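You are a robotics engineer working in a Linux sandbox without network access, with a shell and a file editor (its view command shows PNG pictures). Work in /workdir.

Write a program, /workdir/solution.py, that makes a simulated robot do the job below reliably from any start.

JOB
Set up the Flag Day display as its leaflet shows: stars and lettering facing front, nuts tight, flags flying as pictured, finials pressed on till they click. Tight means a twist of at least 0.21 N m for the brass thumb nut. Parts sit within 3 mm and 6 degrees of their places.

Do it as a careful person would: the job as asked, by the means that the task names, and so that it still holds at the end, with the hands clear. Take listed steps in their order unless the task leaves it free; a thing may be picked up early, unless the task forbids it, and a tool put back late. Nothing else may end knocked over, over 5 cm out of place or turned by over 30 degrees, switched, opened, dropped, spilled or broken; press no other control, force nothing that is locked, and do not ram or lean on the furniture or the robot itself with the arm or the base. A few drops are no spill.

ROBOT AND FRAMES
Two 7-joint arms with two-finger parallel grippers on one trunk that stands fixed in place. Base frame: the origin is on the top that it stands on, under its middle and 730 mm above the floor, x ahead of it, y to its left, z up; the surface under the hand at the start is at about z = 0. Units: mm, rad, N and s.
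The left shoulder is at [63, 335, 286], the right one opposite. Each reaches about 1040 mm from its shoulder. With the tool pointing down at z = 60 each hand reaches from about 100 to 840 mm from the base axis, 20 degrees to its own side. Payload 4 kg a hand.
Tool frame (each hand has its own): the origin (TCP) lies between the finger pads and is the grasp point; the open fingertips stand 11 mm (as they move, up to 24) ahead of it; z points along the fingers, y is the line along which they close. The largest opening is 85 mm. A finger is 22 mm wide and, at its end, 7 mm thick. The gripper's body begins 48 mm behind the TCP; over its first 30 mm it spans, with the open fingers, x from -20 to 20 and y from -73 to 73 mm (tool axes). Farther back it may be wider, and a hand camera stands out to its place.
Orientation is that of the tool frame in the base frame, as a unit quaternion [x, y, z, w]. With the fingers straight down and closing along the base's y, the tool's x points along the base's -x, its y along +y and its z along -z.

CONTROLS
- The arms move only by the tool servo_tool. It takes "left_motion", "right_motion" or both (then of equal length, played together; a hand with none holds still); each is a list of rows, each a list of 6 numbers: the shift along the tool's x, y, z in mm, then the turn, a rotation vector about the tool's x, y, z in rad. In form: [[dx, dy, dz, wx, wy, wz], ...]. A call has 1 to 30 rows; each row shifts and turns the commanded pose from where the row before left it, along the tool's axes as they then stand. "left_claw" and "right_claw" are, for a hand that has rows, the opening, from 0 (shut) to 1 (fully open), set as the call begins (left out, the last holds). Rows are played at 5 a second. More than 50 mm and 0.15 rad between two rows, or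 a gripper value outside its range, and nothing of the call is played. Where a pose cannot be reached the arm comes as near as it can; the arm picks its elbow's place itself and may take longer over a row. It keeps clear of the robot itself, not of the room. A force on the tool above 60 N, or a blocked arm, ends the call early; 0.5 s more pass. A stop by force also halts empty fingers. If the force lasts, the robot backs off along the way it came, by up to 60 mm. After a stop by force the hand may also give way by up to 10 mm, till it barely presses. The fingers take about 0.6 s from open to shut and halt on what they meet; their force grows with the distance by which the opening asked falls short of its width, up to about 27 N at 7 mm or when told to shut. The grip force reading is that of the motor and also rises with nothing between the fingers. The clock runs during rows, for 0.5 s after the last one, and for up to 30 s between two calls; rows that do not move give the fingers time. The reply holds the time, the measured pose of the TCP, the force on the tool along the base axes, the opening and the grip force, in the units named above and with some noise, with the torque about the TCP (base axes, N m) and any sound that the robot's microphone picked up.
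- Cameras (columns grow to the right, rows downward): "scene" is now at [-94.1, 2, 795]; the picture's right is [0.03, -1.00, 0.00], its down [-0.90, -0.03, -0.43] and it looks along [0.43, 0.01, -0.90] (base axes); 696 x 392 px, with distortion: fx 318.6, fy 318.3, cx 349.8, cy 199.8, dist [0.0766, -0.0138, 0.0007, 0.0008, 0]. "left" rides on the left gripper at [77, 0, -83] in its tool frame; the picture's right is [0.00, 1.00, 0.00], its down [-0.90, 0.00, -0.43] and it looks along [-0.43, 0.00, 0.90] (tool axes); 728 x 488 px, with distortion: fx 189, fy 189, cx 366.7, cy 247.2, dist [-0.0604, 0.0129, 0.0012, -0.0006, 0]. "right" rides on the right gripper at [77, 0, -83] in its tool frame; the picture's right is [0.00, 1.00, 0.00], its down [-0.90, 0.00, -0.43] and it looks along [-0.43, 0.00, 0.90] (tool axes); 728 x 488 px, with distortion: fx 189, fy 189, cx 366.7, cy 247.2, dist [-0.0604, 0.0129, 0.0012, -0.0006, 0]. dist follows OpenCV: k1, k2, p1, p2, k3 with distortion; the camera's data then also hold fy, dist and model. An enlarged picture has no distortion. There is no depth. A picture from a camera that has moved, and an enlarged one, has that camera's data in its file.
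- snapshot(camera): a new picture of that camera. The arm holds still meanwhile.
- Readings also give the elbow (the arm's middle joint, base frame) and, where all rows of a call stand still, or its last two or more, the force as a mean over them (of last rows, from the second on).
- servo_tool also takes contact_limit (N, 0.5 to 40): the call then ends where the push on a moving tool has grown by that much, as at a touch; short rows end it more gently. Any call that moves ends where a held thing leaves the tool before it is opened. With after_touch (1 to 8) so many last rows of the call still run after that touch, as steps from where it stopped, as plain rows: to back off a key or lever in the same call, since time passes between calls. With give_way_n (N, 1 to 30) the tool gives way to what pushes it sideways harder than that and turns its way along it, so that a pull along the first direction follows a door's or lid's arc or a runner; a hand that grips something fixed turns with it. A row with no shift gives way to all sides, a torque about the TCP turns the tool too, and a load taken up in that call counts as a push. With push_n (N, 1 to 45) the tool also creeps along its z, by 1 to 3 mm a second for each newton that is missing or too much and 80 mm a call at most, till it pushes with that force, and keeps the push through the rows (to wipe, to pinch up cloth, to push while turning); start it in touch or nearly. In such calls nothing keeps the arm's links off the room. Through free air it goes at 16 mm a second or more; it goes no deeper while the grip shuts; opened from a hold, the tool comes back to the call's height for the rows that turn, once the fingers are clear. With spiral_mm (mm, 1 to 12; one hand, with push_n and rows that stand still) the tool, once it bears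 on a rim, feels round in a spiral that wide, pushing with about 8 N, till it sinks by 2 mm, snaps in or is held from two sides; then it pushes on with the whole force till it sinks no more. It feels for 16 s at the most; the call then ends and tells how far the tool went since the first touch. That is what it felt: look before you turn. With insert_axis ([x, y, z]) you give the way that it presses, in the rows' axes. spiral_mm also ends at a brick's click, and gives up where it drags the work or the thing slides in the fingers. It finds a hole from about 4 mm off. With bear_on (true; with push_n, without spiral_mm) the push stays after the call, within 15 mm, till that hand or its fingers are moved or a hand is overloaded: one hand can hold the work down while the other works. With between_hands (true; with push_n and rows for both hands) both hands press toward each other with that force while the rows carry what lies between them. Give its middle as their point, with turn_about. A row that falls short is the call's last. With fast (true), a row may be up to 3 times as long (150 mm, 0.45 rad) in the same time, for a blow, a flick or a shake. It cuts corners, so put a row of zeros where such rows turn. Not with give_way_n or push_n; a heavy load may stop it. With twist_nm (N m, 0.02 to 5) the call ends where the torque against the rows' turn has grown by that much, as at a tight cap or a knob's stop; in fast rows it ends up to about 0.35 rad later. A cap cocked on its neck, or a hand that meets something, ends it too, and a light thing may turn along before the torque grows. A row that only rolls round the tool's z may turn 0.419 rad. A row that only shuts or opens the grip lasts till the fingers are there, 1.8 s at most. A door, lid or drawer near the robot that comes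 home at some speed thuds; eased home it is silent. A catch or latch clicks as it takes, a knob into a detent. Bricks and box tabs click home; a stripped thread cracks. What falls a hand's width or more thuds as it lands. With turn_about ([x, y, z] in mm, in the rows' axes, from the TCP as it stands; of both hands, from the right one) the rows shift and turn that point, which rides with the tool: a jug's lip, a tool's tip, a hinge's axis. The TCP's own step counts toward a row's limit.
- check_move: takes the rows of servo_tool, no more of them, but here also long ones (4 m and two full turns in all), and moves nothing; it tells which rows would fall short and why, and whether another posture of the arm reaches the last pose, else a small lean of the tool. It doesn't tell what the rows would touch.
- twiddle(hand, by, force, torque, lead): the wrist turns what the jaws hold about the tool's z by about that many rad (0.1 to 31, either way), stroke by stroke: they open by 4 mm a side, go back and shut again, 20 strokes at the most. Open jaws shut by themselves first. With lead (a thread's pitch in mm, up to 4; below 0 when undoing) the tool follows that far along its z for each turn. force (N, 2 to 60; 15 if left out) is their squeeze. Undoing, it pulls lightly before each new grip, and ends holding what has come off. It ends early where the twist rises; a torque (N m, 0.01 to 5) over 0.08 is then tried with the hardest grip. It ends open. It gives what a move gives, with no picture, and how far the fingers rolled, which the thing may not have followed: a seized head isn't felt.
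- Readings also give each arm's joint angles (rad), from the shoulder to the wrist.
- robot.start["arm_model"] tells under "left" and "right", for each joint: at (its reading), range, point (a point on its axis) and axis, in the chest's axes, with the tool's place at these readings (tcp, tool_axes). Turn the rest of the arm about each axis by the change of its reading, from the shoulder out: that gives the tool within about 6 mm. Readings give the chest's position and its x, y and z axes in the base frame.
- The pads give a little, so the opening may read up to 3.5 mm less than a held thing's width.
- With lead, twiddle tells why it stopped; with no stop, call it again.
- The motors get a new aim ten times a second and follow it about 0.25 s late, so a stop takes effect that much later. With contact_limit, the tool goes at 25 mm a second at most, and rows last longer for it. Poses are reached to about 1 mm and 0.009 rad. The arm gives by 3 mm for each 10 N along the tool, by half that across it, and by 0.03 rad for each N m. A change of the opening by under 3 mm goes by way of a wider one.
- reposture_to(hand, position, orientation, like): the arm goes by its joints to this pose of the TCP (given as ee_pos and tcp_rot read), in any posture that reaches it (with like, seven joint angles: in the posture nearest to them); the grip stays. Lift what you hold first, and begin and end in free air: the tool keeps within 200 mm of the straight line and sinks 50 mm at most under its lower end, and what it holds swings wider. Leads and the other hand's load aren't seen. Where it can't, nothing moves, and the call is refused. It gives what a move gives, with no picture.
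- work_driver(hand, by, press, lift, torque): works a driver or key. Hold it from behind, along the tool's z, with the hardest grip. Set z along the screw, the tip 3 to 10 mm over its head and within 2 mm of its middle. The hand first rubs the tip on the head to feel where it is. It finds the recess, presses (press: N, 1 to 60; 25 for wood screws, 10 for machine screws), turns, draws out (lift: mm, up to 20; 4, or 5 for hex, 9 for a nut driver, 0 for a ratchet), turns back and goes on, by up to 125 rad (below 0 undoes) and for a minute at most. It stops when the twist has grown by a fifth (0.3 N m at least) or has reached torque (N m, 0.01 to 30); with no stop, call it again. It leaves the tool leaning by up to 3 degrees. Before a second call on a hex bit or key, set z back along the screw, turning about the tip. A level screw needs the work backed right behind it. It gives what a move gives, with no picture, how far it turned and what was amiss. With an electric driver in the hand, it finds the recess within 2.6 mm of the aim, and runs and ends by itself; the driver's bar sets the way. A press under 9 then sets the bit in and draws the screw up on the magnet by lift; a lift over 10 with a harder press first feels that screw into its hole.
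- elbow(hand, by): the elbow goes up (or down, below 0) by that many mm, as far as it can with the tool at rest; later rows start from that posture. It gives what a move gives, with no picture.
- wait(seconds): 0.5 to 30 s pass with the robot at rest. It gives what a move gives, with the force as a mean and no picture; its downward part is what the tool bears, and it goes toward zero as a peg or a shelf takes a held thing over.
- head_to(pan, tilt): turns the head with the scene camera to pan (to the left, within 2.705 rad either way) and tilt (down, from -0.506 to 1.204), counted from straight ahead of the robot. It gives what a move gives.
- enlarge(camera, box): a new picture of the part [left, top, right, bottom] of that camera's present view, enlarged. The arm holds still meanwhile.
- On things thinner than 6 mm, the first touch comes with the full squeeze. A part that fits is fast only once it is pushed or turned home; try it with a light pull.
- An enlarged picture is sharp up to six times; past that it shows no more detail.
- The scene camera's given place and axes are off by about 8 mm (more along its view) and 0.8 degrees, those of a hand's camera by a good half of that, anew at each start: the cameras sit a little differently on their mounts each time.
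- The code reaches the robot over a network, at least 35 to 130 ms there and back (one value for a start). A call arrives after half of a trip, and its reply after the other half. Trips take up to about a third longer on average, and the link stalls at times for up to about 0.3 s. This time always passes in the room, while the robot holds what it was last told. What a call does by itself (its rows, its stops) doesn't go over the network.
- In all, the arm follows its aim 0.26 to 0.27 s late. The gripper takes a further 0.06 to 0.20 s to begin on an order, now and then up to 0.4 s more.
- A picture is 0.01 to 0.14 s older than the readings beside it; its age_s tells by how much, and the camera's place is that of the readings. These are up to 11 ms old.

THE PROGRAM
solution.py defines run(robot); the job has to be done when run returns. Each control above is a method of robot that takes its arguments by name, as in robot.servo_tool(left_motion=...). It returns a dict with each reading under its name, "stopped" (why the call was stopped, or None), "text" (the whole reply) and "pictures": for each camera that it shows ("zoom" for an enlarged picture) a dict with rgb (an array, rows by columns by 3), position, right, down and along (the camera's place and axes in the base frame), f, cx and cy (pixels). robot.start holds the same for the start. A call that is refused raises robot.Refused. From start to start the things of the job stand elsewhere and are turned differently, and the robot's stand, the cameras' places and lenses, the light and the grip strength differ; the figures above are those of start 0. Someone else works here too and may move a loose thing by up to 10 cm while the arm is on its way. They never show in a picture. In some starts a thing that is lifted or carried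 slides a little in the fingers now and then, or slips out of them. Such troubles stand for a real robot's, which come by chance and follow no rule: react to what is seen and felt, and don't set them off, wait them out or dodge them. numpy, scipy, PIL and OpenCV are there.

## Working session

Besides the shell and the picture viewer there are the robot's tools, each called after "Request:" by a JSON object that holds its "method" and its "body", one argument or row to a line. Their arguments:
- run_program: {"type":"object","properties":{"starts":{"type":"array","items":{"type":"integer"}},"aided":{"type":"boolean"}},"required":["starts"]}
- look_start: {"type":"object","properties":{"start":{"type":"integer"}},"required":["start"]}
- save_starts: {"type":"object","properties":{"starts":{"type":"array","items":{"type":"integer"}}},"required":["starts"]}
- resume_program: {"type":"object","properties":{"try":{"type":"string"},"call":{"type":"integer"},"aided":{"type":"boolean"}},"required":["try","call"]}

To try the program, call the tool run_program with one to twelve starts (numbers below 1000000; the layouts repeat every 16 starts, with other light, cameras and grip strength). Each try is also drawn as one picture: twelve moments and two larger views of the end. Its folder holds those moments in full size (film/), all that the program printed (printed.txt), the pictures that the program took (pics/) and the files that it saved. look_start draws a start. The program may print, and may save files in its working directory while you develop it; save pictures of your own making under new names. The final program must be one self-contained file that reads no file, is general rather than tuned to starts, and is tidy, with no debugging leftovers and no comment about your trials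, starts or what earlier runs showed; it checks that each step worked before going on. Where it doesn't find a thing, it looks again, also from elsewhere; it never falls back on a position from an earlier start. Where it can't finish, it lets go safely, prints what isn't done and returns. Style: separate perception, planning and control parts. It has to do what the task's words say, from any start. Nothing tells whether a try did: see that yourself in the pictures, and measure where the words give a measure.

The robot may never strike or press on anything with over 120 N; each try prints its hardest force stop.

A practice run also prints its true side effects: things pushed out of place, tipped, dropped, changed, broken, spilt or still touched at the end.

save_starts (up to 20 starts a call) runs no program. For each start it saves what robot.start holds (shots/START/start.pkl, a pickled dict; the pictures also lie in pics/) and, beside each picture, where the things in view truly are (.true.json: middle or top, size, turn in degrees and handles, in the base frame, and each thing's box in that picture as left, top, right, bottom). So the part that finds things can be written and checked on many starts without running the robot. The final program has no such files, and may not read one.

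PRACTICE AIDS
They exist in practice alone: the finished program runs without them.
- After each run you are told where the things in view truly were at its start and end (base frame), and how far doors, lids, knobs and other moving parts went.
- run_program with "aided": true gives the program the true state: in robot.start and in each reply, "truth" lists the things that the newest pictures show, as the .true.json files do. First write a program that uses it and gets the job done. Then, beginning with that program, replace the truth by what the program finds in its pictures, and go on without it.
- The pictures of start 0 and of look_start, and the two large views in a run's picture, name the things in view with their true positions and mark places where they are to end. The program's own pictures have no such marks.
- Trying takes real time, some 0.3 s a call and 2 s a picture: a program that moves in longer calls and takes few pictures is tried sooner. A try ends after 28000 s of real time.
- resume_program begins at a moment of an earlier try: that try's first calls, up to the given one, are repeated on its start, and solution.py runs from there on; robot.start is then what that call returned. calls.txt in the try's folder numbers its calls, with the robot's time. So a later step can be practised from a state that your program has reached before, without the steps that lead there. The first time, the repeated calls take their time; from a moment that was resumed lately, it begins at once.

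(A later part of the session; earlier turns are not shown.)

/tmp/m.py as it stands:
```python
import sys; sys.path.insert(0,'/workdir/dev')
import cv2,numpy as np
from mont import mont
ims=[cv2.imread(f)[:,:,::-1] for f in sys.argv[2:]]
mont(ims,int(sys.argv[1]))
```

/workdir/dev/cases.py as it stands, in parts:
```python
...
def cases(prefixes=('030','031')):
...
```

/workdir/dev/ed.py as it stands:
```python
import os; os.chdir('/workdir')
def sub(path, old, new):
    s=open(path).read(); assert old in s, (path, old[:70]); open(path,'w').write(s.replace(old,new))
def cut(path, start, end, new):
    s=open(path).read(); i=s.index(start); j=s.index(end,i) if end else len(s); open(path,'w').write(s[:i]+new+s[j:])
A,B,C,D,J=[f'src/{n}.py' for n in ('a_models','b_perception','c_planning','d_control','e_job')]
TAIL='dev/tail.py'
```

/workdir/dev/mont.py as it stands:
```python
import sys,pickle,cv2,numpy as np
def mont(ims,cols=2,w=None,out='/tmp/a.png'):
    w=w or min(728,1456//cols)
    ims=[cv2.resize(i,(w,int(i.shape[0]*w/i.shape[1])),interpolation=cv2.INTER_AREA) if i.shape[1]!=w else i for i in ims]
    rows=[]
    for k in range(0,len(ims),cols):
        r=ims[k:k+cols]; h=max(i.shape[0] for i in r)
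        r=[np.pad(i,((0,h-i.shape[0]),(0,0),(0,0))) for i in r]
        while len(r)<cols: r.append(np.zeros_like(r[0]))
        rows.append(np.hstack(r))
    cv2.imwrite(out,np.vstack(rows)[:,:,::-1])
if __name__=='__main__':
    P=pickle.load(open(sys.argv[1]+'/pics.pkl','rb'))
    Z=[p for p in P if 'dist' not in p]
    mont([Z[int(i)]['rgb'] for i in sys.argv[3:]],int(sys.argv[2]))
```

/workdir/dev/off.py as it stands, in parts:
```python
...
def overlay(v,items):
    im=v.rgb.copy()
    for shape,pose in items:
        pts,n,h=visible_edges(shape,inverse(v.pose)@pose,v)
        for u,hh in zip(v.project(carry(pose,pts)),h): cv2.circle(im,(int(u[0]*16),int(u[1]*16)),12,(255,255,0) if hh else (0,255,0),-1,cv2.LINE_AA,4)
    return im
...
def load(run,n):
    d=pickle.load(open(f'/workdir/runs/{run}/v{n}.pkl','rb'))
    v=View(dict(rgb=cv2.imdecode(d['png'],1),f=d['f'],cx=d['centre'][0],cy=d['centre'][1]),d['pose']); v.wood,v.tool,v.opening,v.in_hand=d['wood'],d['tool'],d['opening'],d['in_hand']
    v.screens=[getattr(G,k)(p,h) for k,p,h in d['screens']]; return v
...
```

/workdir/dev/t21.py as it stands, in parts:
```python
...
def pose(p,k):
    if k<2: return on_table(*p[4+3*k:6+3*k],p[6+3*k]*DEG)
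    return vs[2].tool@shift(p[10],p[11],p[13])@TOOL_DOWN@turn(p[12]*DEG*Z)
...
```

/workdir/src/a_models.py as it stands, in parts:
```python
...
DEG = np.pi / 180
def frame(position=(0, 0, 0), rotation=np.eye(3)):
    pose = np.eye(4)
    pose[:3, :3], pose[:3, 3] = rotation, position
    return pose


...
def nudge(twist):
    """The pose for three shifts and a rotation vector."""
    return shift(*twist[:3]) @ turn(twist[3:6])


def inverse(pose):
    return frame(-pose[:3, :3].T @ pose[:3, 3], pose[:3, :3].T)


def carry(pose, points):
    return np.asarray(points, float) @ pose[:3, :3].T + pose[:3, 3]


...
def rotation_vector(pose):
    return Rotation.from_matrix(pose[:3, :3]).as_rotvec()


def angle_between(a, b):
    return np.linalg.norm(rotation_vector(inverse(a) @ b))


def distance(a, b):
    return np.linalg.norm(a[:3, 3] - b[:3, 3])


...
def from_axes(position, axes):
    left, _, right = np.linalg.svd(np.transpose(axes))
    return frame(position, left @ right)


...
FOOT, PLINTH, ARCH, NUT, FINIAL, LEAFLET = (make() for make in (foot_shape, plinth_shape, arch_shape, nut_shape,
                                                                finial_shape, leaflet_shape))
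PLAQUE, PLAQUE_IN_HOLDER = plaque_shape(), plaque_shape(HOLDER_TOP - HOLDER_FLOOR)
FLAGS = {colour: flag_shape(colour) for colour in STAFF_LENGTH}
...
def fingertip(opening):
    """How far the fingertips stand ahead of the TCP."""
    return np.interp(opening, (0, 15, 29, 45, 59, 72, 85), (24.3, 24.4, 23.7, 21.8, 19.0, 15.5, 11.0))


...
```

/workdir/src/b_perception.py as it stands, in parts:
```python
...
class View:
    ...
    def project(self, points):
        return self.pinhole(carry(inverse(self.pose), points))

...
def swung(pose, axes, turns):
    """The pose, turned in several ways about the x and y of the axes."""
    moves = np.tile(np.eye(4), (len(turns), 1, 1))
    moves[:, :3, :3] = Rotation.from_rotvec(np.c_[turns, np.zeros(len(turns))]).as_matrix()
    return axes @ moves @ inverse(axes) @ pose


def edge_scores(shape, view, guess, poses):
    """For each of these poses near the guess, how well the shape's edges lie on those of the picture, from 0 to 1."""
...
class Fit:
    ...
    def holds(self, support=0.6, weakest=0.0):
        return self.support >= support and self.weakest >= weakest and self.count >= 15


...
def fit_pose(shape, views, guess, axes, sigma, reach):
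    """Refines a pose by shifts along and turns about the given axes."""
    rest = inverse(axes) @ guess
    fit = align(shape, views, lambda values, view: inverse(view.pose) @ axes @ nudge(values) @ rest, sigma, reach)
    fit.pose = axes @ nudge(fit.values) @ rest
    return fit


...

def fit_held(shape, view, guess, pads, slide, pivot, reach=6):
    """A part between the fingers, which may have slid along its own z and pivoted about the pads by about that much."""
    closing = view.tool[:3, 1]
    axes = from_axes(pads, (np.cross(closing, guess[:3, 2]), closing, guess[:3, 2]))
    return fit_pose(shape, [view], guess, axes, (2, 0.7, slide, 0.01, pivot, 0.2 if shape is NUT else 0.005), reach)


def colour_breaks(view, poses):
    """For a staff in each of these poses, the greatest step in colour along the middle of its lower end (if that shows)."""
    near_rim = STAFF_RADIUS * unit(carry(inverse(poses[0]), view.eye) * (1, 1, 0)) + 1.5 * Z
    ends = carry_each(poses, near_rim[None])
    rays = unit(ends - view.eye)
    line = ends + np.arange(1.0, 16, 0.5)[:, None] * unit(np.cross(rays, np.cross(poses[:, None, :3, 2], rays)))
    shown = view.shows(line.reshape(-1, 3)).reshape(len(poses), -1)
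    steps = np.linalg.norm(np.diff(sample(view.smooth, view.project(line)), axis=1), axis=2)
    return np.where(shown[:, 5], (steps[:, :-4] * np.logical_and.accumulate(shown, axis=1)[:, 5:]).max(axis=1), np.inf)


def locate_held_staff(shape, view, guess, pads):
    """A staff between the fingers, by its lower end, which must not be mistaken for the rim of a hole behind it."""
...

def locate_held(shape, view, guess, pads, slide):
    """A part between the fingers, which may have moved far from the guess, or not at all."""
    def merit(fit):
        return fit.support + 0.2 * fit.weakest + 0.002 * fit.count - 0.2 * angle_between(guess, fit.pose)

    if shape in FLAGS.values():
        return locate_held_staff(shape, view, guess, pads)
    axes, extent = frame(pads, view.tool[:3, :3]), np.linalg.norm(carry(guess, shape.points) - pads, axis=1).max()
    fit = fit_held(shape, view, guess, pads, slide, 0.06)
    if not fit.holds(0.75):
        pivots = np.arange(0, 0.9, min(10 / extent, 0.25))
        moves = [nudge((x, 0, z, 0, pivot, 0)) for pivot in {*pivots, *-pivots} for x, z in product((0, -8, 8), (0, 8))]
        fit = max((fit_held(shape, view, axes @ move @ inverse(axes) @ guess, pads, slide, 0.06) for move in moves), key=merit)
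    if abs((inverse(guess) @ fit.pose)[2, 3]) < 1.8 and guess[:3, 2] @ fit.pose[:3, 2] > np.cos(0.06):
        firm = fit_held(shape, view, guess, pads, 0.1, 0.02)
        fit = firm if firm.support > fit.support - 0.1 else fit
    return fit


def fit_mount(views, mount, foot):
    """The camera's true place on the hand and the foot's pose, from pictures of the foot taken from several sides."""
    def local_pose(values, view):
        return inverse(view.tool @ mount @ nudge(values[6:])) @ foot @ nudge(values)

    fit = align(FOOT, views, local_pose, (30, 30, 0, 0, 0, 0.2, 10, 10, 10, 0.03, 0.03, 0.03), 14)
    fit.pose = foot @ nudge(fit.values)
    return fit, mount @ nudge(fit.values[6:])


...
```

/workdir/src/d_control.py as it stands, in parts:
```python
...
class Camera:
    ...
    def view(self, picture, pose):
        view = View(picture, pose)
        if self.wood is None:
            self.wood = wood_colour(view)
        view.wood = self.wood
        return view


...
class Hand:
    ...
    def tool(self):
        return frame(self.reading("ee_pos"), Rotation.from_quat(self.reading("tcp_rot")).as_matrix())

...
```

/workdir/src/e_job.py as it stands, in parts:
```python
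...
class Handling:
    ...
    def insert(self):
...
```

View /tmp/a.png

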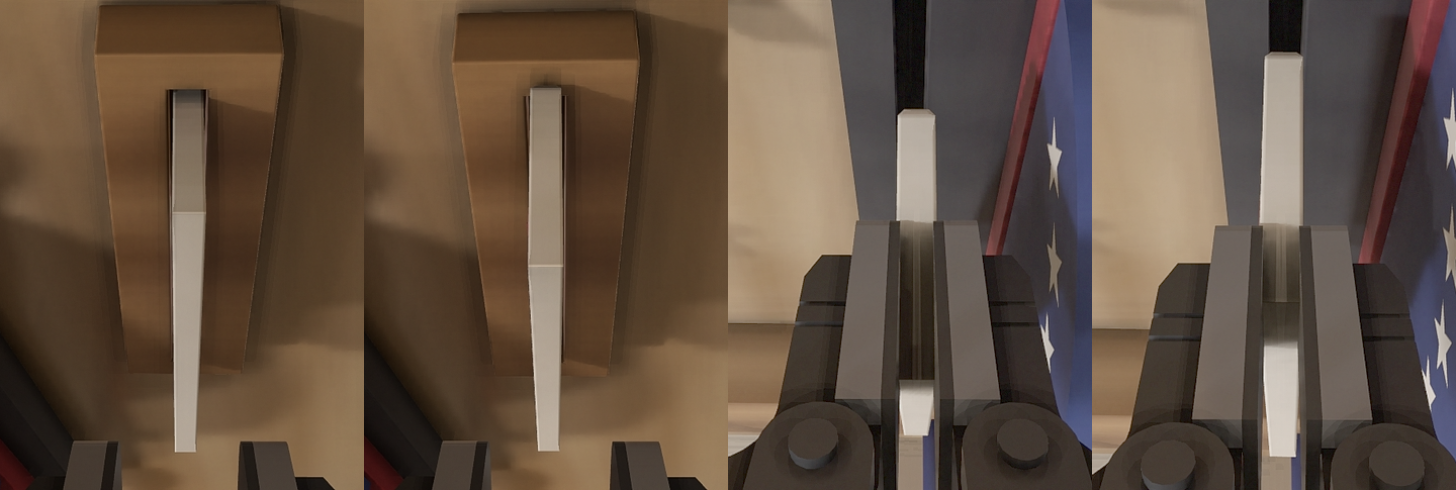

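```bash
cd /workdir/runs; for d in 032_start* 034_start7 034_start14 031_start11; do echo $d; awk '/plan plaque/{p=1} /inspect plaque/{print; p=0} p' $d/log.txt | grep -B1 'drawn\|^\* inspect\|^\* enter' | grep -v '^--\|enlar' | sed 's/ r t[0-9]* p\[[^]]*\]//; s/ w[0-9.]* g[0-9]*//; s/fit\[//; s/sd .*//' | cut -c1-150 | tr '\n' ';' | sed 's/[0-9]* servo//g; s/(right)//g; s/row //g' | cut -c1-620; echo; done
```

```text
032_start10
 {lim: 3.0} 17r[4.72 0.0 8.24] F[-0.8 1.0 -0.3] ;* enter [0.0, 0.0] <-1.03 -0.34 6.39 | 0.01 -0.07 -0.10>; {lim: 2.5} 15r[8.87 0.08 -6.4] F[0.4 -1.4 0.3]  9  TOUCH;* drawn <1.93 0.12 10.94 | 0.08 -6.18 -0.01>; {lim: 2.5} 10r[6.13 0.05 -3.51] F[-0.1 -0.9 -0.7]  5  TOUCH;* drawn <1.54 -0.04 2.26 | 0.22 -0.51 -0.14>;* inspect plaque <316.42 -27.07 5.80 | 0.00 0.00 -89.25> sup 0.99/0.99 n 145 v [-1.24  0.37  1.11] mr [-1.5 -5.2  0. ] ;

032_start12
 {lim: 3.0} 15r[5.92 0.13 7.43] F[0.3 -0.1 1.3] ;* enter [0.0, 0.0] <0.31 0.09 5.69 | -0.03 0.21 -0.03>; {lim: 2.5} 14r[7.31 0.13 -7.21] F[-0.1 -1.2 -1.0]  6  TOUCH;* drawn <4.25 0.04 10.43 | 0.03 -6.23 -0.01>; {lim: 2.5} 13r[7.31 0.13 -5.83] F[-0.6 -1.6 -0.2]  3  TOUCH;* drawn <4.15 0.44 2.45 | 0.25 -0.23 0.05>;* inspect plaque <325.58 -35.16 5.80 | 0.00 0.00 -85.83> sup 0.99/0.99 n 92 v [-0.47  0.21  1.66] mr [-7.2 14.5  0. ] ;

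032_start8
 {lim: 3.0} 15r[4.72 -0.02 8.24] F[0.3 1.0 -0.1] ;* enter [0.0, 0.0] <-0.75 0.07 5.42 | -0.06 0.21 -0.03>; {lim: 2.5} 15r[8.76 0.04 -6.31] F[0.4 -0.9 -0.7]  9  TOUCH;* drawn <1.75 0.04 9.85 | -0.14 -5.87 -0.05>; {lim: 2.5} 10r[6.19 0.03 -3.54] F[-0.8 -0.9 -0.4]  5  TOUCH;* drawn <1.03 0.17 0.81 | 0.15 -0.04 0.05>;* inspect plaque <297.78 -42.06 5.80 | 0.00 0.00 -91.93> sup 0.99/0.99 n 145 v [-1.27  0.07  0.52] mr [3.6 0.1 0. ] ;

032_start9
 {lim: 3.0} 16r[4.78 0.11 8.21] F[1.0 -0.9 -0.4] ;* enter [0.0, 0.0] <0.33 -0.01 5.22 | -0.16 0.19 0.27>; {lim: 2.5} 14r[8.28 -0.04 -6.06] F[-0.1 -0.2 -0.9]  9  TOUCH;* drawn <1.35 0.24 9.47 | -0.16 -5.94 0.19>; {lim: 2.5} 10r[5.75 -0.02 -3.35] F[1.2 -0.4 0.2]  5  TOUCH;* drawn <0.63 -0.08 0.88 | 0.03 -0.04 -0.12>;* inspect plaque <324.75 -31.19 5.80 | 0.00 0.00 -91.20> sup 0.98/0.97 n 94 v [-2.63  0.01  1.91] mr [0.1 6.9 0. ] ;

034_start7
 {lim: 3.0} 15r[4.74 -0.01 8.23] F[-0.2 0.0 0.0] ;* enter [0.0, 0.0] <0.51 -0.19 5.16 | 0.01 0.14 -0.22>; {lim: 2.5} 14r[8.24 0.05 -5.97] F[1.0 0.3 0.3]  9  TOUCH;* drawn <1.09 -0.72 9.28 | 0.03 -5.86 -0.22>; {lim: 2.5} 10r[5.59 0.03 -3.21] F[0.0 -1.5 -0.1]  6  TOUCH;* drawn <0.94 -0.56 0.55 | -0.07 -0.18 -0.10>;* inspect plaque <304.20 -362.72 5.80 | 0.00 0.00 -99.71> sup 1.00/1.00 n 89 v [ 2.69 -0.62 -1.54] mr [  3.2 -14.4   0. ] ;

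034_start14
 {lim: 3.0} 16r[4.77 -0.03 8.21] F[-0.2 -0.5 0.2] ;* enter [0.0, 0.0] <-0.32 -0.37 5.50 | -0.12 0.06 0.03>; {lim: 2.5} 15r[8.55 0.05 -6.24] F[-0.5 -0.3 0.5]  11  TOUCH;* drawn <1.36 -0.21 9.69 | -0.12 -6.25 0.03>; {lim: 2.5} 9r[5.53 0.03 -3.21] F[0.0 -0.8 0.7]  5  TOUCH;* drawn <0.97 0.25 0.50 | -0.17 -0.18 0.11>;* inspect plaque <248.27 -71.44 5.80 | 0.00 0.00 -90.50> sup 1.00/1.00 n 91 v [ 2.01  0.05 -1.16] mr [ -9.2 -29.8   0. ] ;

031_start11
 {lim: 3.0} 15r[4.72 0.01 8.24] F[-0.3 0.9 0.5] ;* enter [0.0, 0.0] <0.03 0.17 4.85 | -0.02 -0.05 -0.10>; {lim: 2.5} 15r[8.47 0.04 -6.11] F[0.6 -0.7 -0.7]  11  TOUCH;* drawn <-1.60 0.12 9.65 | -0.03 5.95 -0.10>; {lim: 2.5} 10r[6.0 0.03 -3.44] F[-0.1 0.1 -0.1]  4  TOUCH;* drawn <-1.16 0.30 0.58 | 0.10 0.34 -0.06>;* inspect plaque <356.79 -54.50 5.80 | 0.00 0.00 91.14> sup 1.00/1.00 n 90 v [-1.65  0.52 -0.98] mr [ 5.3 21.3  0. ] ;
```

```bash
cd /workdir/runs/034_start7; awk '/^381 /{p=1} /^389 /{p=0} /^442 /{p=1} /^512 /{p=0} /^54[0-9] /{p=1} p' log.txt | grep '^\*\|heard\|claw: 0.0' | grep -v '^\* seen .* 0.00 0.00 0.00>\|^\* base\|truth' | sed 's/ mr \[.*\]\]/]/; s/ v \[[^]]*\]//' | cut -c1-150 | head -64
```

```text
* plan finial of the white flag right 1.77 <-18.17 0.00 34.59 | 180.00 30.00 180.00>
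* pick finial of the white flag <205.01 -379.89 7.50 | -84.61 74.94 132.40> fit[sup 0.34/0.24 n 34] @o052
* SETBACK the part for the finial of the white flag is not where it was
* seen finial <209.99 -366.63 7.50 | -0.00 88.60 -41.86> fit[sup 0.69/0.23 n 22]
* plan finial of the left red flag left 0.16 <6.30 0.00 28.85 | 180.00 -15.00 180.00>
* pick finial of the left red flag <351.46 -166.22 0.00 | 0.00 0.00 165.00> fit[sup 1.00/1.00 n 74] @o057
459 servo {claw: 0.0} 3r0 l t1082 p[343.7 -165.3 28.3] F[0.4 0.3 0.9] w15.8 g44 
* in hand <4.42 0.81 -0.86 | 0.20 -10.32 -0.02> fit[sup 0.86/0.75 n 79] @o058
* enter [0.0, 0.0] <-0.66 0.15 8.54 | 0.07 0.05 -0.01>
* enter [0.73, -0.07] <-0.12 -0.02 8.41 | 0.11 -0.05 0.02>
* in hand <-0.17 0.05 -0.01 | 0.04 -0.70 -0.00> fit[sup 0.88/0.76 n 81] @o060
* enter [0.0, 0.0] <0.53 -0.31 9.79 | -0.08 -0.20 -0.01>
* enter [-0.66, 0.35] <-0.26 0.05 9.93 | -0.08 -0.20 -0.01>
* in hand <0.05 -0.04 -0.01 | -0.07 -0.13 0.00> fit[sup 0.91/0.79 n 86] @o062
* enter [0.0, 0.0] <0.01 0.18 9.98 | 0.08 -0.14 -0.02>
* enter [-0.01, -0.69] <-0.78 -0.85 9.97 | -0.06 -0.18 0.03>
* enter [0.85, -0.41] <0.33 -0.39 9.68 | -0.08 -0.23 -0.07>
* setback while seating: the finial of the left red flag does not go in
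* in hand <0.39 0.13 -2.51 | -0.44 -1.04 0.00> fit[sup 0.77/0.57 n 67] @o064
* display <0.41 0.70 0.00 | 0.00 0.00 -0.01> fit[sup 0.91/0.89 n 203] @o066
* in hand <0.09 -0.05 -0.68 | -0.21 -0.03 0.00> fit[sup 0.81/0.61 n 69] @o067
* enter [0.0, 0.0] <-0.60 0.41 6.90 | -0.34 -0.04 -0.02>
* pressed 11.00 <-2.37 2.51 6.99 | -0.05 0.29 0.01>
* pressed 7.00 <-2.60 3.77 6.69 | 0.20 0.60 -0.06>
502 servo {claw: 0.25} 2r0 l t1167 p[362.8 -223.6 180.3] F[0.5 0.3 -0.3] w20.7 g0  heard=thud
504 servo {claw: 0.05} 2r0 l t1170 p[364.5 -202.8 204.1] F[0.0 -0.3 -0.1] w3.5 g0 
* setback while seating: the finial of the left red flag does not click
* SETBACK the finial of the left red flag does not click
* seen finial <208.76 -365.06 7.50 | -0.00 88.60 -46.89> fit[sup 0.93/0.83 n 28]
* plan finial of the white flag right 2.70 <-23.22 0.00 26.58 | 180.00 45.00 180.00>
* pick finial of the white flag <208.76 -365.06 7.50 | 87.20 59.97 40.68> fit[sup 0.96/0.88 n 110] @o072
* SETBACK the fingers met something on their way to the part for the finial of the white flag
* seen finial <208.61 -365.52 7.50 | -0.00 88.60 -44.55> fit[sup 0.94/0.67 n 30]
* SETBACK the part for the finial of the white flag cannot be got at
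* seen finial <208.87 -365.80 7.50 | -0.00 88.60 -45.30> fit[sup 0.97/0.90 n 29]
* plan finial of the white flag right 3.30 <-23.22 0.00 26.58 | 180.00 45.00 180.00>
* pick finial of the white flag <208.87 -365.80 7.50 | 87.20 59.97 42.28> fit[sup 0.96/0.86 n 108] @o073
574 servo {claw: 0.0} 3r0 r t1414 p[219.2 -395.5 31.6] F[0.0 -1.0 2.1] w0.1 g36 
* SETBACK the fingers missed the part for the finial of the white flag
* seen finial <212.12 -356.24 7.50 | -0.00 88.60 -37.33> fit[sup 1.00/1.00 n 30]
* SETBACK the part for the finial of the white flag cannot be got at
* STOPPED the part for the finial of the white flag cannot be got at
```

```bash
cd /workdir/runs/034_start7; python3 /tmp/m.py 3 o057.jpg o058.jpg o059.jpg o067.jpg o068.jpg o072.jpg && echo ok; awk '/^45[6-9] /{p=1} /^466 /{p=0} p' log.txt | grep -v 'enlar' | cut -c1-170; awk '/^49[5-9] /{p=1} /^503 /{p=0} p' log.txt | grep -v 'enlar' | cut -c1-170;  grep -A2 'o072\|o073' log.txt | grep servo | cut -c1-170
```

```text
ok
456 servo  2r[-7.76 0.0 28.98] l t1077 p[331.4 -160.8 82.0] F[0.2 -0.1 0.3] w28.4 g0 
* pick finial of the left red flag <351.46 -166.22 0.00 | 0.00 0.00 165.00> fit[sup 1.00/1.00 n 74 v [-1.46 -0.58  0.  ] mr [0. 0. 0.] sd [0.04 0.04 0.  ]] @o057
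458 servo {lim: 6.0} 12r[-1.22 0.94 54.67] l t1080 p[344.2 -165.2 28.0] F[0.6 0.0 0.4] w28.4 g0 
459 servo {claw: 0.0} 3r0 l t1082 p[343.7 -165.3 28.3] F[0.4 0.3 0.9] w15.8 g44 
460 servo  3r[3.62 0.0 -13.52] l t1083 p[343.5 -165.5 42.6] F[0.3 0.2 -0.4] w15.8 g44 
461 servo  5r[25.56 0.41 -96.42] l t1085 p[343.6 -165.6 142.6] F[0.4 0.2 0.4] w15.8 g44 
462 repos  l t1093 p[362.1 -202.6 221.5] F[-0.1 0.7 -0.3] w15.8 g43 dq0.02 
463 servo  2r[-11.14 -20.74 18.59] l t1094 p[361.8 -202.8 191.6] F[0.3 0.2 -0.6] w15.8 g44 
* in hand <4.42 0.81 -0.86 | 0.20 -10.32 -0.02> fit[sup 0.86/0.75 n 79 v [ 2.15  0.76 -0.66] mr [   3.5 -180.1   -0. ] sd [0.39 0.06 0.92]] @o058
* base [-1.42, -0.09, -0.01] fit[sup 0.68/0.38 n 30 v [0.11 0.08 0.  ] mr [1.5 4.3 0. ] sd [0.07 0.09 0.  ]] @o059
# checkpoint 465
495 servo  3r[3.85 -15.62 25.32] l t1155 p[361.4 -205.8 195.7] F[0.3 0.3 0.2] w15.8 g44 
* in hand <0.09 -0.05 -0.68 | -0.21 -0.03 0.00> fit[sup 0.81/0.61 n 69 v [ 0.08  0.01 -0.68] mr [-3.7 -0.6  0. ] sd [0.24 0.08 1.16]] @o067
* base [1.63, -4.88, -0.1] fit[sup 0.82/0.33 n 9 v [0.06 0.59 0.  ] mr [-0.6  0.5  0. ] sd [0.24 0.16 0.  ]] @o068
# checkpoint 497
498 servo {lim: 4.0} 5r[-7.4 -0.17 14.55] l t1158 p[358.9 -217.8 184.5] F[-0.3 -0.6 -0.4] w15.8 g44 
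499 servo {lim: 3.0} 14r[-3.89 -0.07 7.56] l t1161 p[359.3 -222.3 180.6] F[0.6 0.5 0.7] w15.8 g44  row 14 (left) TOUCH
* enter [0.0, 0.0] <-0.60 0.41 6.90 | -0.34 -0.04 -0.02>
500 servo {lim: 11.0} 17r[-5.41 0.1 11.16] l t1164 p[362.1 -222.9 180.8] F[0.3 1.0 1.2] w15.8 g44  row 11 (left) TOUCH
* pressed 11.00 <-2.37 2.51 6.99 | -0.05 0.29 0.01>
501 servo {lim: 7.0} 21r[-6.98 0.07 14.21] l t1166 p[362.8 -223.8 181.1] F[0.8 1.8 1.6] w15.8 g44  row 7 (left) TOUCH
* pressed 7.00 <-2.60 3.77 6.69 | 0.20 0.60 -0.06>
502 servo {claw: 0.25} 2r0 l t1167 p[362.8 -223.6 180.3] F[0.5 0.3 -0.3] w20.7 g0  heard=thud
555 servo {lim: 6.0} 12r[-1.25 1.07 54.67] r t1338 p[219.3 -396.1 31.2] F[-0.1 -0.4 0.4] w27.9 g0  row 12 (right) TOUCH
573 servo {lim: 6.0} 12r[-0.22 0.13 54.89] r t1413 p[219.1 -395.0 31.1] F[-0.7 0.1 -0.4] w27.9 g0  row 12 (right) TOUCH
574 servo {claw: 0.0} 3r0 r t1414 p[219.2 -395.5 31.6] F[0.0 -1.0 2.1] w0.1 g36 
```

View /tmp/a.png

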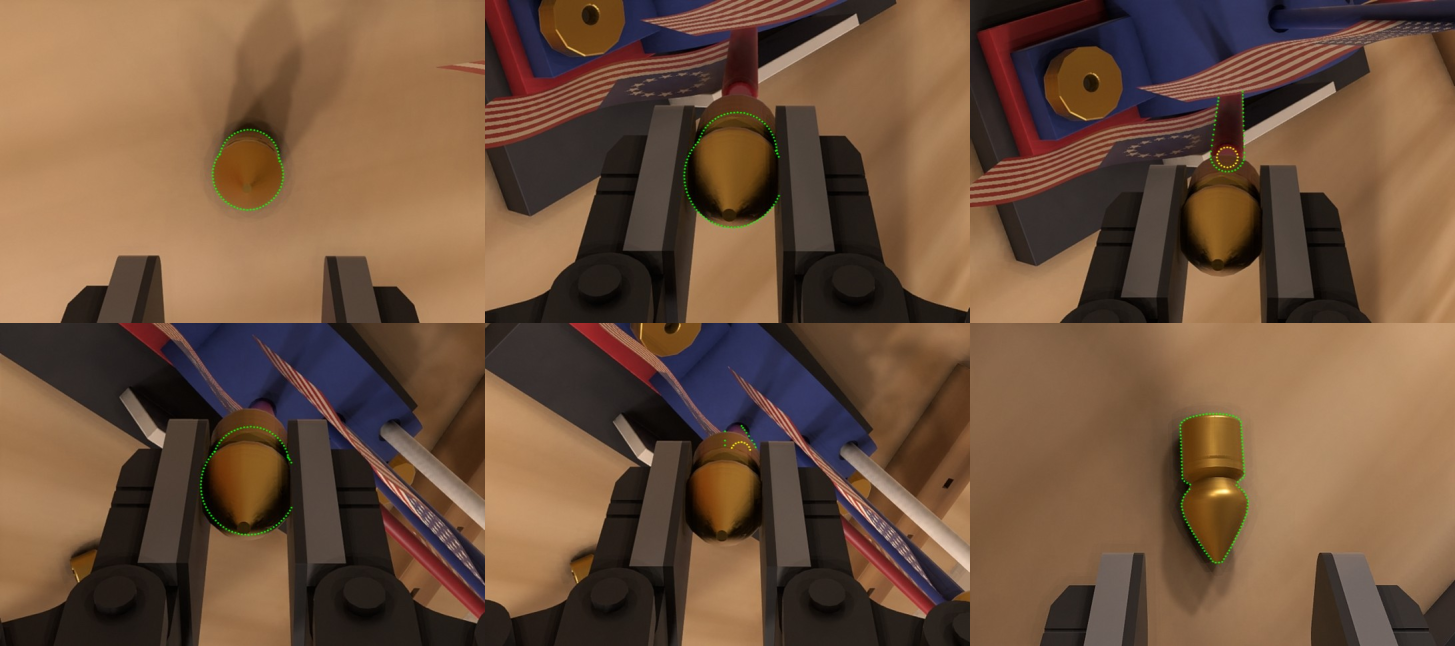

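```bash
cd /workdir/dev; cat > t42.py <<'E'
from cases import *
import sys
cs=[c for c in cases(('030','032','034')) if c.kind=='in hand' and c.step.shape is FINIAL and c.k==0]
ims=[]
for c in cs:
    v=load(c.run,c.n); guess=v.tool@v.in_hand; pads=carry(v.tool,(fingertip(16)-8)*Z)
    a=fit_held(FINIAL,v,guess,pads,2.0,0.06); b=fit_held(FINIAL,v,guess,pads,0.1,0.02); f=locate_held(FINIAL,v,guess,pads,2.0)
    d=lambda f:'%.2f/%.2f [%s] %.0f'%(f.support,f.weakest,' '.join('%.1f'%x for x in (inverse(guess)@f.pose)[:3,3]),rotation_vector(inverse(guess)@f.pose)[1]/DEG)
    print(c.name[:9],c.side[0],'t%.0f'%(np.arccos(-c.grip[2,2])/DEG*np.sign(c.grip[0,2])),'|',d(a),'|',d(b),'|',d(f) if distance(f.pose,b.pose)>0.3 else '=')
    im=overlay(v,[(FINIAL,b.pose)]); u=v.project(carry(guess,15*Z)).astype(int); ims.append(im[max(u[1]-130,0):u[1]+130,u[0]-90:u[0]+90])
mont(ims,10,145)
E
python3 t42.py
```

```text
30/1:313  r t30 | 0.87/0.76 [0.6 0.5 -0.4] 1 | 0.88/0.81 [0.1 0.5 -0.0] 0 | =
30/1:331  r t0 | 0.93/0.88 [1.0 0.4 -1.3] 1 | 0.91/0.87 [0.2 0.4 0.0] 0 | =
30/1:349  r t15 | 0.94/0.92 [0.4 0.2 -0.4] 2 | 0.92/0.88 [0.1 0.3 -0.0] 1 | =
30/1:368  r t0 | 0.91/0.86 [0.8 0.2 -1.2] 2 | 0.89/0.77 [0.1 0.2 0.0] 1 | =
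30/1:386  r t15 | 0.85/0.00 [0.8 0.5 -0.3] -2 | 0.86/0.81 [0.3 0.4 -0.0] 0 | =
30/5:377  r t15 | 0.93/0.92 [0.8 0.5 -0.5] 3 | 0.95/0.92 [0.5 0.4 -0.0] 1 | =
30/5:396  r t15 | 0.91/0.75 [0.5 0.4 -0.4] 2 | 0.90/0.85 [0.3 0.4 -0.0] 1 | =
30/5:414  r t0 | 0.91/0.85 [1.1 0.6 -1.6] 2 | 0.86/0.75 [0.2 0.5 -0.0] 1 | =
30/5:432  r t15 | 0.87/0.00 [0.9 0.5 -0.6] 1 | 0.88/0.00 [0.3 0.5 -0.0] 0 | =
32/10:308 r t30 | 0.91/0.70 [0.4 0.4 0.1] 1 | 0.90/0.70 [0.8 0.5 0.0] -0 | =
32/10:326 r t0 | 0.95/0.87 [1.1 0.1 -1.4] 1 | 0.94/0.91 [0.3 0.1 -0.0] 0 | =
32/10:350 r t15 | 0.91/0.87 [0.4 0.4 -0.7] 2 | 0.93/0.89 [-0.1 0.4 -0.0] 1 | =
32/10:368 r t0 | 0.91/0.88 [0.7 0.3 -1.2] 1 | 0.96/0.92 [-0.0 0.3 -0.0] 1 | =
32/10:395 r t15 | 0.92/0.85 [0.0 0.3 -0.3] 1 | 0.92/0.84 [-0.2 0.3 -0.0] 0 | =
32/12:317 r t30 | 0.89/0.84 [0.0 0.2 0.1] 1 | 0.89/0.84 [0.5 0.2 -0.0] 1 | =
32/12:335 r t0 | 0.94/0.91 [0.9 0.2 -1.0] 1 | 0.94/0.89 [0.3 0.2 -0.0] 0 | =
32/12:353 r t15 | 0.94/0.93 [0.6 0.2 -0.4] 1 | 0.95/0.93 [0.3 0.2 -0.0] 1 | =
32/12:372 r t0 | 0.92/0.83 [0.8 0.2 -1.1] 1 | 0.94/0.91 [0.1 0.2 -0.0] 0 | =
32/12:390 r t15 | 0.91/0.86 [0.7 -0.1 -0.2] 0 | 0.93/0.88 [0.5 -0.1 -0.0] 0 | =
32/8:366  r t30 | 0.89/0.88 [1.6 -0.0 -0.7] 1 | 0.91/0.89 [0.6 -0.0 -0.1] 0 | =
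32/8:386  r t15 | 0.92/0.75 [1.5 -0.2 -1.1] 1 | 0.88/0.81 [0.5 -0.2 -0.0] -0 | =
32/8:404  r t0 | 0.89/0.86 [1.2 -0.3 -1.5] 0 | 0.89/0.82 [0.3 -0.2 -0.0] -1 | =
32/8:422  r t0 | 0.92/0.84 [0.9 -0.2 -1.4] 1 | 0.93/0.85 [0.1 -0.2 -0.0] 0 | =
32/8:440  r t15 | 0.94/0.92 [1.3 -0.2 -0.8] 0 | 0.93/0.89 [0.6 -0.2 0.0] -1 | =
32/9:308  r t30 | 0.91/0.84 [1.3 0.5 -0.0] -1 | 0.93/0.86 [1.0 0.5 0.0] -0 | =
32/9:326  r t0 | 0.90/0.77 [0.7 0.6 -1.1] 2 | 0.87/0.75 [0.1 0.6 -0.0] 1 | =
32/9:344  r t15 | 0.86/0.70 [0.8 0.4 -0.6] 2 | 0.85/0.67 [0.4 0.4 -0.0] 1 | =
32/9:363  r t0 | 0.93/0.90 [1.3 0.5 -1.4] 1 | 0.92/0.88 [0.6 0.4 -0.0] 0 | =
32/9:381  r t0 | 0.90/0.83 [0.8 0.6 -1.2] 1 | 0.87/0.77 [0.1 0.5 -0.0] 0 | =
34/7:342  r t30 | 0.81/0.71 [1.3 0.6 -0.4] 1 | 0.83/0.72 [0.6 0.6 -0.1] 0 | =
34/7:360  r t15 | 0.83/0.50 [2.1 0.5 -1.0] -1 | 0.82/0.72 [0.8 0.5 -0.0] -1 | =
34/7:406  r t30 | 0.85/0.71 [0.9 0.5 -0.3] 0 | 0.81/0.65 [0.3 0.4 -0.0] 0 | =
34/7:464  l t-15 | 0.85/0.75 [4.4 0.8 -0.9] -10 | 0.89/0.79 [0.3 0.9 -0.0] -1 | 0.85/0.75 [4.4 0.8 -0.9] -10
34/7:527  l t45 | 0.90/0.50 [1.0 0.5 -0.3] 1 | 0.90/0.67 [0.7 0.5 -0.3] 1 | =
```

```bash
cd /workdir/dev; cat t37.py | head -30; cat > /tmp/e.py <<'E'
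from ed import *
cut(B,'def fit_held(shape','def colour_breaks','''def grip_axes(view, part, pads):
    """Axes at the middle of the pads: y along the closing line, z along the part's."""
    return from_axes(pads, (np.cross(view.tool[:3, 1], part[:3, 2]), view.tool[:3, 1], part[:3, 2]))


def fit_held(shape, view, guess, pads, slide, pivot, reach=6):
    """A part between the fingers, which may have slid along its own z and pivoted about the pads by about that much."""
    sigma = (2, 0.7, slide, 0.01, pivot, 0.2 if shape is NUT else 0.005)
    return fit_pose(shape, [view], guess, grip_axes(view, guess, pads), sigma, reach)


''')
cut(B,'def locate_held(shape','def fit_mount(','''def locate_held_plaque(view, guess, pads):
    """The plaque between the fingers. It is seen edge-on, so only its two ends tell how it has slid and pivoted."""
    axes = grip_axes(view, guess, pads)
    centred = fit_pose(PLAQUE, [view], guess, axes, (0, 0.7, 0, 0.01, 0, 0.005), 2).pose
    moves = np.array(list(product(np.arange(-14, 14, 0.4), np.arange(-0.3, 0.3, 0.008))))
    poses = swung(centred, axes, np.outer(moves[:, 1], (0, 1)))
    poses[:, :3, 3] += np.outer(moves[:, 0], axes[:3, 2])
    tolls = 0.12 * np.tanh(np.linalg.norm(moves / (12, 0.15), axis=1))
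    start = poses[(edge_scores(PLAQUE, view, centred, poses) - tolls).argmax()]
    return fit_pose(PLAQUE, [view], start, axes, (0.5, 0.3, 0.5, 0.005, 0.01, 0.003), 0)


def locate_held(shape, view, guess, pads, slide):
    """A part between the fingers, which may have moved far from the guess, or not at all."""
    def merit(fit):
        return fit.support + 0.2 * fit.weakest + 0.002 * fit.count - 0.2 * angle_between(guess, fit.pose)

    if shape in FLAGS.values():
        return locate_held_staff(shape, view, guess, pads)
    if shape is PLAQUE:
        return locate_held_plaque(view, guess, pads)
    axes, extent = frame(pads, view.tool[:3, :3]), np.linalg.norm(carry(guess, shape.points) - pads, axis=1).max()
    firm, fit = fit_held(shape, view, guess, pads, 0.1, 0.02), fit_held(shape, view, guess, pads, slide, 0.06)
    if not (firm.holds(0.75) or fit.holds(0.75)):
        pivots = np.arange(0, 0.9, min(10 / extent, 0.25))
        moves = [nudge((x, 0, z, 0, pivot, 0)) for pivot in {*pivots, *-pivots} for x, z in product((0, -8, 8), (0, 8))]
        fit = max((fit_held(shape, view, axes @ move @ inverse(axes) @ guess, pads, slide, 0.06) for move in moves), key=merit)
    near = abs((inverse(guess) @ fit.pose)[2, 3]) < 1.8 and guess[:3, 2] @ fit.pose[:3, 2] > np.cos(0.06)
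    return firm if firm.support > fit.support - (0.1 if near else 0.03) else fit


''')
E
python3 - <<'E'
import sys; sys.path.insert(0,'/workdir/dev'); exec(open('/tmp/e.py').read())
E
cat > t41.py <<'E'
from cases import *
import sys
cs=[c for c in cases(('030','031','032','034')) if c.kind=='in hand' and c.step.shape is PLAQUE and c.k==0]
ims=[]; bad=0; tot=0
for c in cs:
    v=load(c.run,c.n); guess=v.tool@v.in_hand; pads=carry(v.tool,(fingertip(6)-8)*Z); ax=grip_axes(v,guess,pads)
    t=time.time(); f=locate_held(PLAQUE,v,guess,pads,2.0); t=time.time()-t
    d=lambda f:'%.2f/%.2f [%s] %.1f'%(f.support,f.weakest,' '.join('%.1f'%x for x in (inverse(guess)@f.pose)[:3,3]),rotation_vector(inverse(guess)@f.pose)[1]/DEG)
    errs=[]
    for z,p in ((6,0),(-6,0),(0,0.1),(0,-0.1),(6,0.08),(6,-0.08),(-9,0.11),(-9,-0.11)):
        g=locate_held(PLAQUE,v,ax@nudge((0,0,z,0,p,0))@inverse(ax)@f.pose,pads,2.0)
        errs.append(np.linalg.norm(carry(g.pose,PLAQUE.points)-carry(f.pose,PLAQUE.points),axis=1).max())
    bad+=sum(e>4 for e in errs); tot+=len(errs)
    print(c.name[:9],d(f),'%.2fs'%t,np.round(errs).astype(int))
    ims.append(overlay(v,[(PLAQUE,f.pose)])[:,200:530])
print(bad,tot); mont(ims,9)
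E
python3 t41.py
```

```text
from cases import *
C=[c for c in cases() if c.kind=='in hand' and c.k==0 and any(a in c.step.shape.name for a in sys.argv[1:])]
def loc(c,v,guess): return locate_held(c.step.shape,v,guess,carry(v.tool,(fingertip(c.step.width)-8)*Z),2.0)
for c in sorted(C,key=lambda c:c.step.shape.name):
    v=load(c.run,c.n); sh=c.step.shape; g=v.tool@v.in_hand; f=loc(c,v,g); pads=frame(carry(v.tool,(fingertip(c.step.width)-8)*Z),v.tool[:3,:3])
    out=''
    for dz,pv in (((0,.03),(0,-.08),(0,.08),(0,-.15)) if 'flag' in sh.name else ((4,0),(8,0),(3,-.15))):
        q=pads@turn(pv*Y)@inverse(pads)@f.pose@shift(z=dz); h=loc(c,v,q); out+=' %.1f(%.2f)'%(distance(h.pose,f.pose),h.support)
    print('%-24s %.2f/%.2f n%3d'%(c.name[:24],f.support,f.weakest,f.count),(inverse(g)@f.pose)[:3,3].round(1),out)
30/1:185  0.77/0.68 [-0.9 0.7 2.3] 1.2 0.68s [ 0  0  1  5  2 23 11  4]
30/2:183  0.82/0.75 [-1.2 0.9 1.9] 1.1 0.44s [ 1  0  1  8  2  7 16  4]
30/4:186  0.80/0.67 [-0.4 -0.5 -0.1] 0.6 0.35s [3 0 1 5 2 3 8 4]
30/5:254  0.86/0.75 [-1.2 0.6 2.2] 1.5 0.22s [3 1 7 9 2 5 4 3]
31/11:202 0.64/0.47 [-0.1 0.1 0.4] 0.0 0.35s [ 1  2  2  7  2 18  8  4]
31/35:201 0.74/0.68 [-1.4 0.6 2.6] 1.9 0.30s [ 1  1  0  8  2  6 11  3]
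31/6:223  0.81/0.76 [0.2 0.6 0.2] -0.1 0.32s [0 0 0 5 2 4 8 4]
31/6:349  0.74/0.62 [0.9 -0.1 1.4] -1.0 0.31s [ 0  1  1  7  2  6 14  4]
31/6:376  0.89/0.87 [-0.0 0.3 0.5] -0.6 0.31s [ 2  2  2  5  4  1  6 11]
31/6:396  0.78/0.61 [0.1 0.2 1.4] -0.2 0.21s [ 3  3  4  9  6  4  4 10]
31/6:419  0.88/0.78 [-0.8 -0.3 -0.6] 0.9 0.25s [ 0  9  0 10  2  9  3 22]
32/10:185 0.86/0.71 [-0.8 -0.1 2.2] 1.2 0.29s [0 0 1 1 2 9 2 4]
32/12:189 0.64/0.36 [-1.1 0.4 2.4] 1.4 0.21s [ 2  1  1 11  2  3  3 11]
32/8:242  0.82/0.71 [-0.7 -0.5 1.7] 0.9 0.26s [1 0 1 0 2 7 3 5]
32/9:184  0.86/0.67 [-1.2 0.8 1.8] 1.6 0.19s [1 0 6 8 2 4 3 8]
34/14:215 0.82/0.71 [-1.2 -0.4 1.9] 1.5 0.26s [ 2  1 32  6  2 11  3  4]
34/2:245  0.78/0.71 [-5.5 0.2 7.5] 7.4 0.25s [ 2  1  2  1 14  8  3  1]
34/7:221  0.85/0.71 [-0.2 -0.3 0.7] 0.3 0.19s [ 5  2  8  7 12  4 12 10]
58 144
```

```bash
cd /workdir; ls; wc -l src/*.py dev/tail.py; cat dev/build.sh; cat dev/sum.sh; cat dev/ed.py; nproc
```

```text
__pycache__
dev
pics
runs
shots
solution.py
src
start0
   346 src/a_models.py
   588 src/b_perception.py
   540 src/c_planning.py
   217 src/d_control.py
   685 src/e_job.py
   111 dev/tail.py
  2487 total
#!/bin/bash
# build.sh [state.pkl [experiment.py]]
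cd /workdir; cat src/[a-e]_*.py dev/tail.py > solution.py
[ -n "$1" ] && echo "RESUME = '/workdir/runs/$1'" >> solution.py
[ -n "$2" ] && cat dev/$2 >> solution.py
python3 -m py_compile solution.py && echo built
#!/bin/bash
# sum.sh RUNPREFIX : a short account of each try
for d in /workdir/runs/$1_*; do echo "== $(basename $d) $(tail -1 $d/log.txt)"
awk '/^[0-9]+ /{n=$1} /^\* plan /{if(p)printf "%s:%d ",p,k; p=substr($0,8); sub(/ <.*/,"",p); gsub(/finial of the/,"F",p); gsub(/ flag/,"",p); gsub(/left/,"l",p); gsub(/right/,"r",p); gsub(/ /,"_",p); k=0} /^\* enter/{k++} /SETBACK|setback|STOPPED|MISPLACED|REFUSED|Error|heard=(thud|[^s])|searched in hand/{m=substr($0,1,110); sub(/searched in hand.*/,"searched",m); sub(/setback while seating/,"sb",m); sub(/REFUSED.*/,"REFUSED",m); if(m!=last && ++c<14) printf "\n !%s[%s] %s ", n, p, m; last=m} /^\* twist /{printf "t%s ", $NF} END{printf "%s:%d\n",p,k}' $d/log.txt; done
import os; os.chdir('/workdir')
def sub(path, old, new):
    s=open(path).read(); assert old in s, (path, old[:70]); open(path,'w').write(s.replace(old,new))
def cut(path, start, end, new):
    s=open(path).read(); i=s.index(start); j=s.index(end,i) if end else len(s); open(path,'w').write(s[:i]+new+s[j:])
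A,B,C,D,J=[f'src/{n}.py' for n in ('a_models','b_perception','c_planning','d_control','e_job')]
TAIL='dev/tail.py'
2
```

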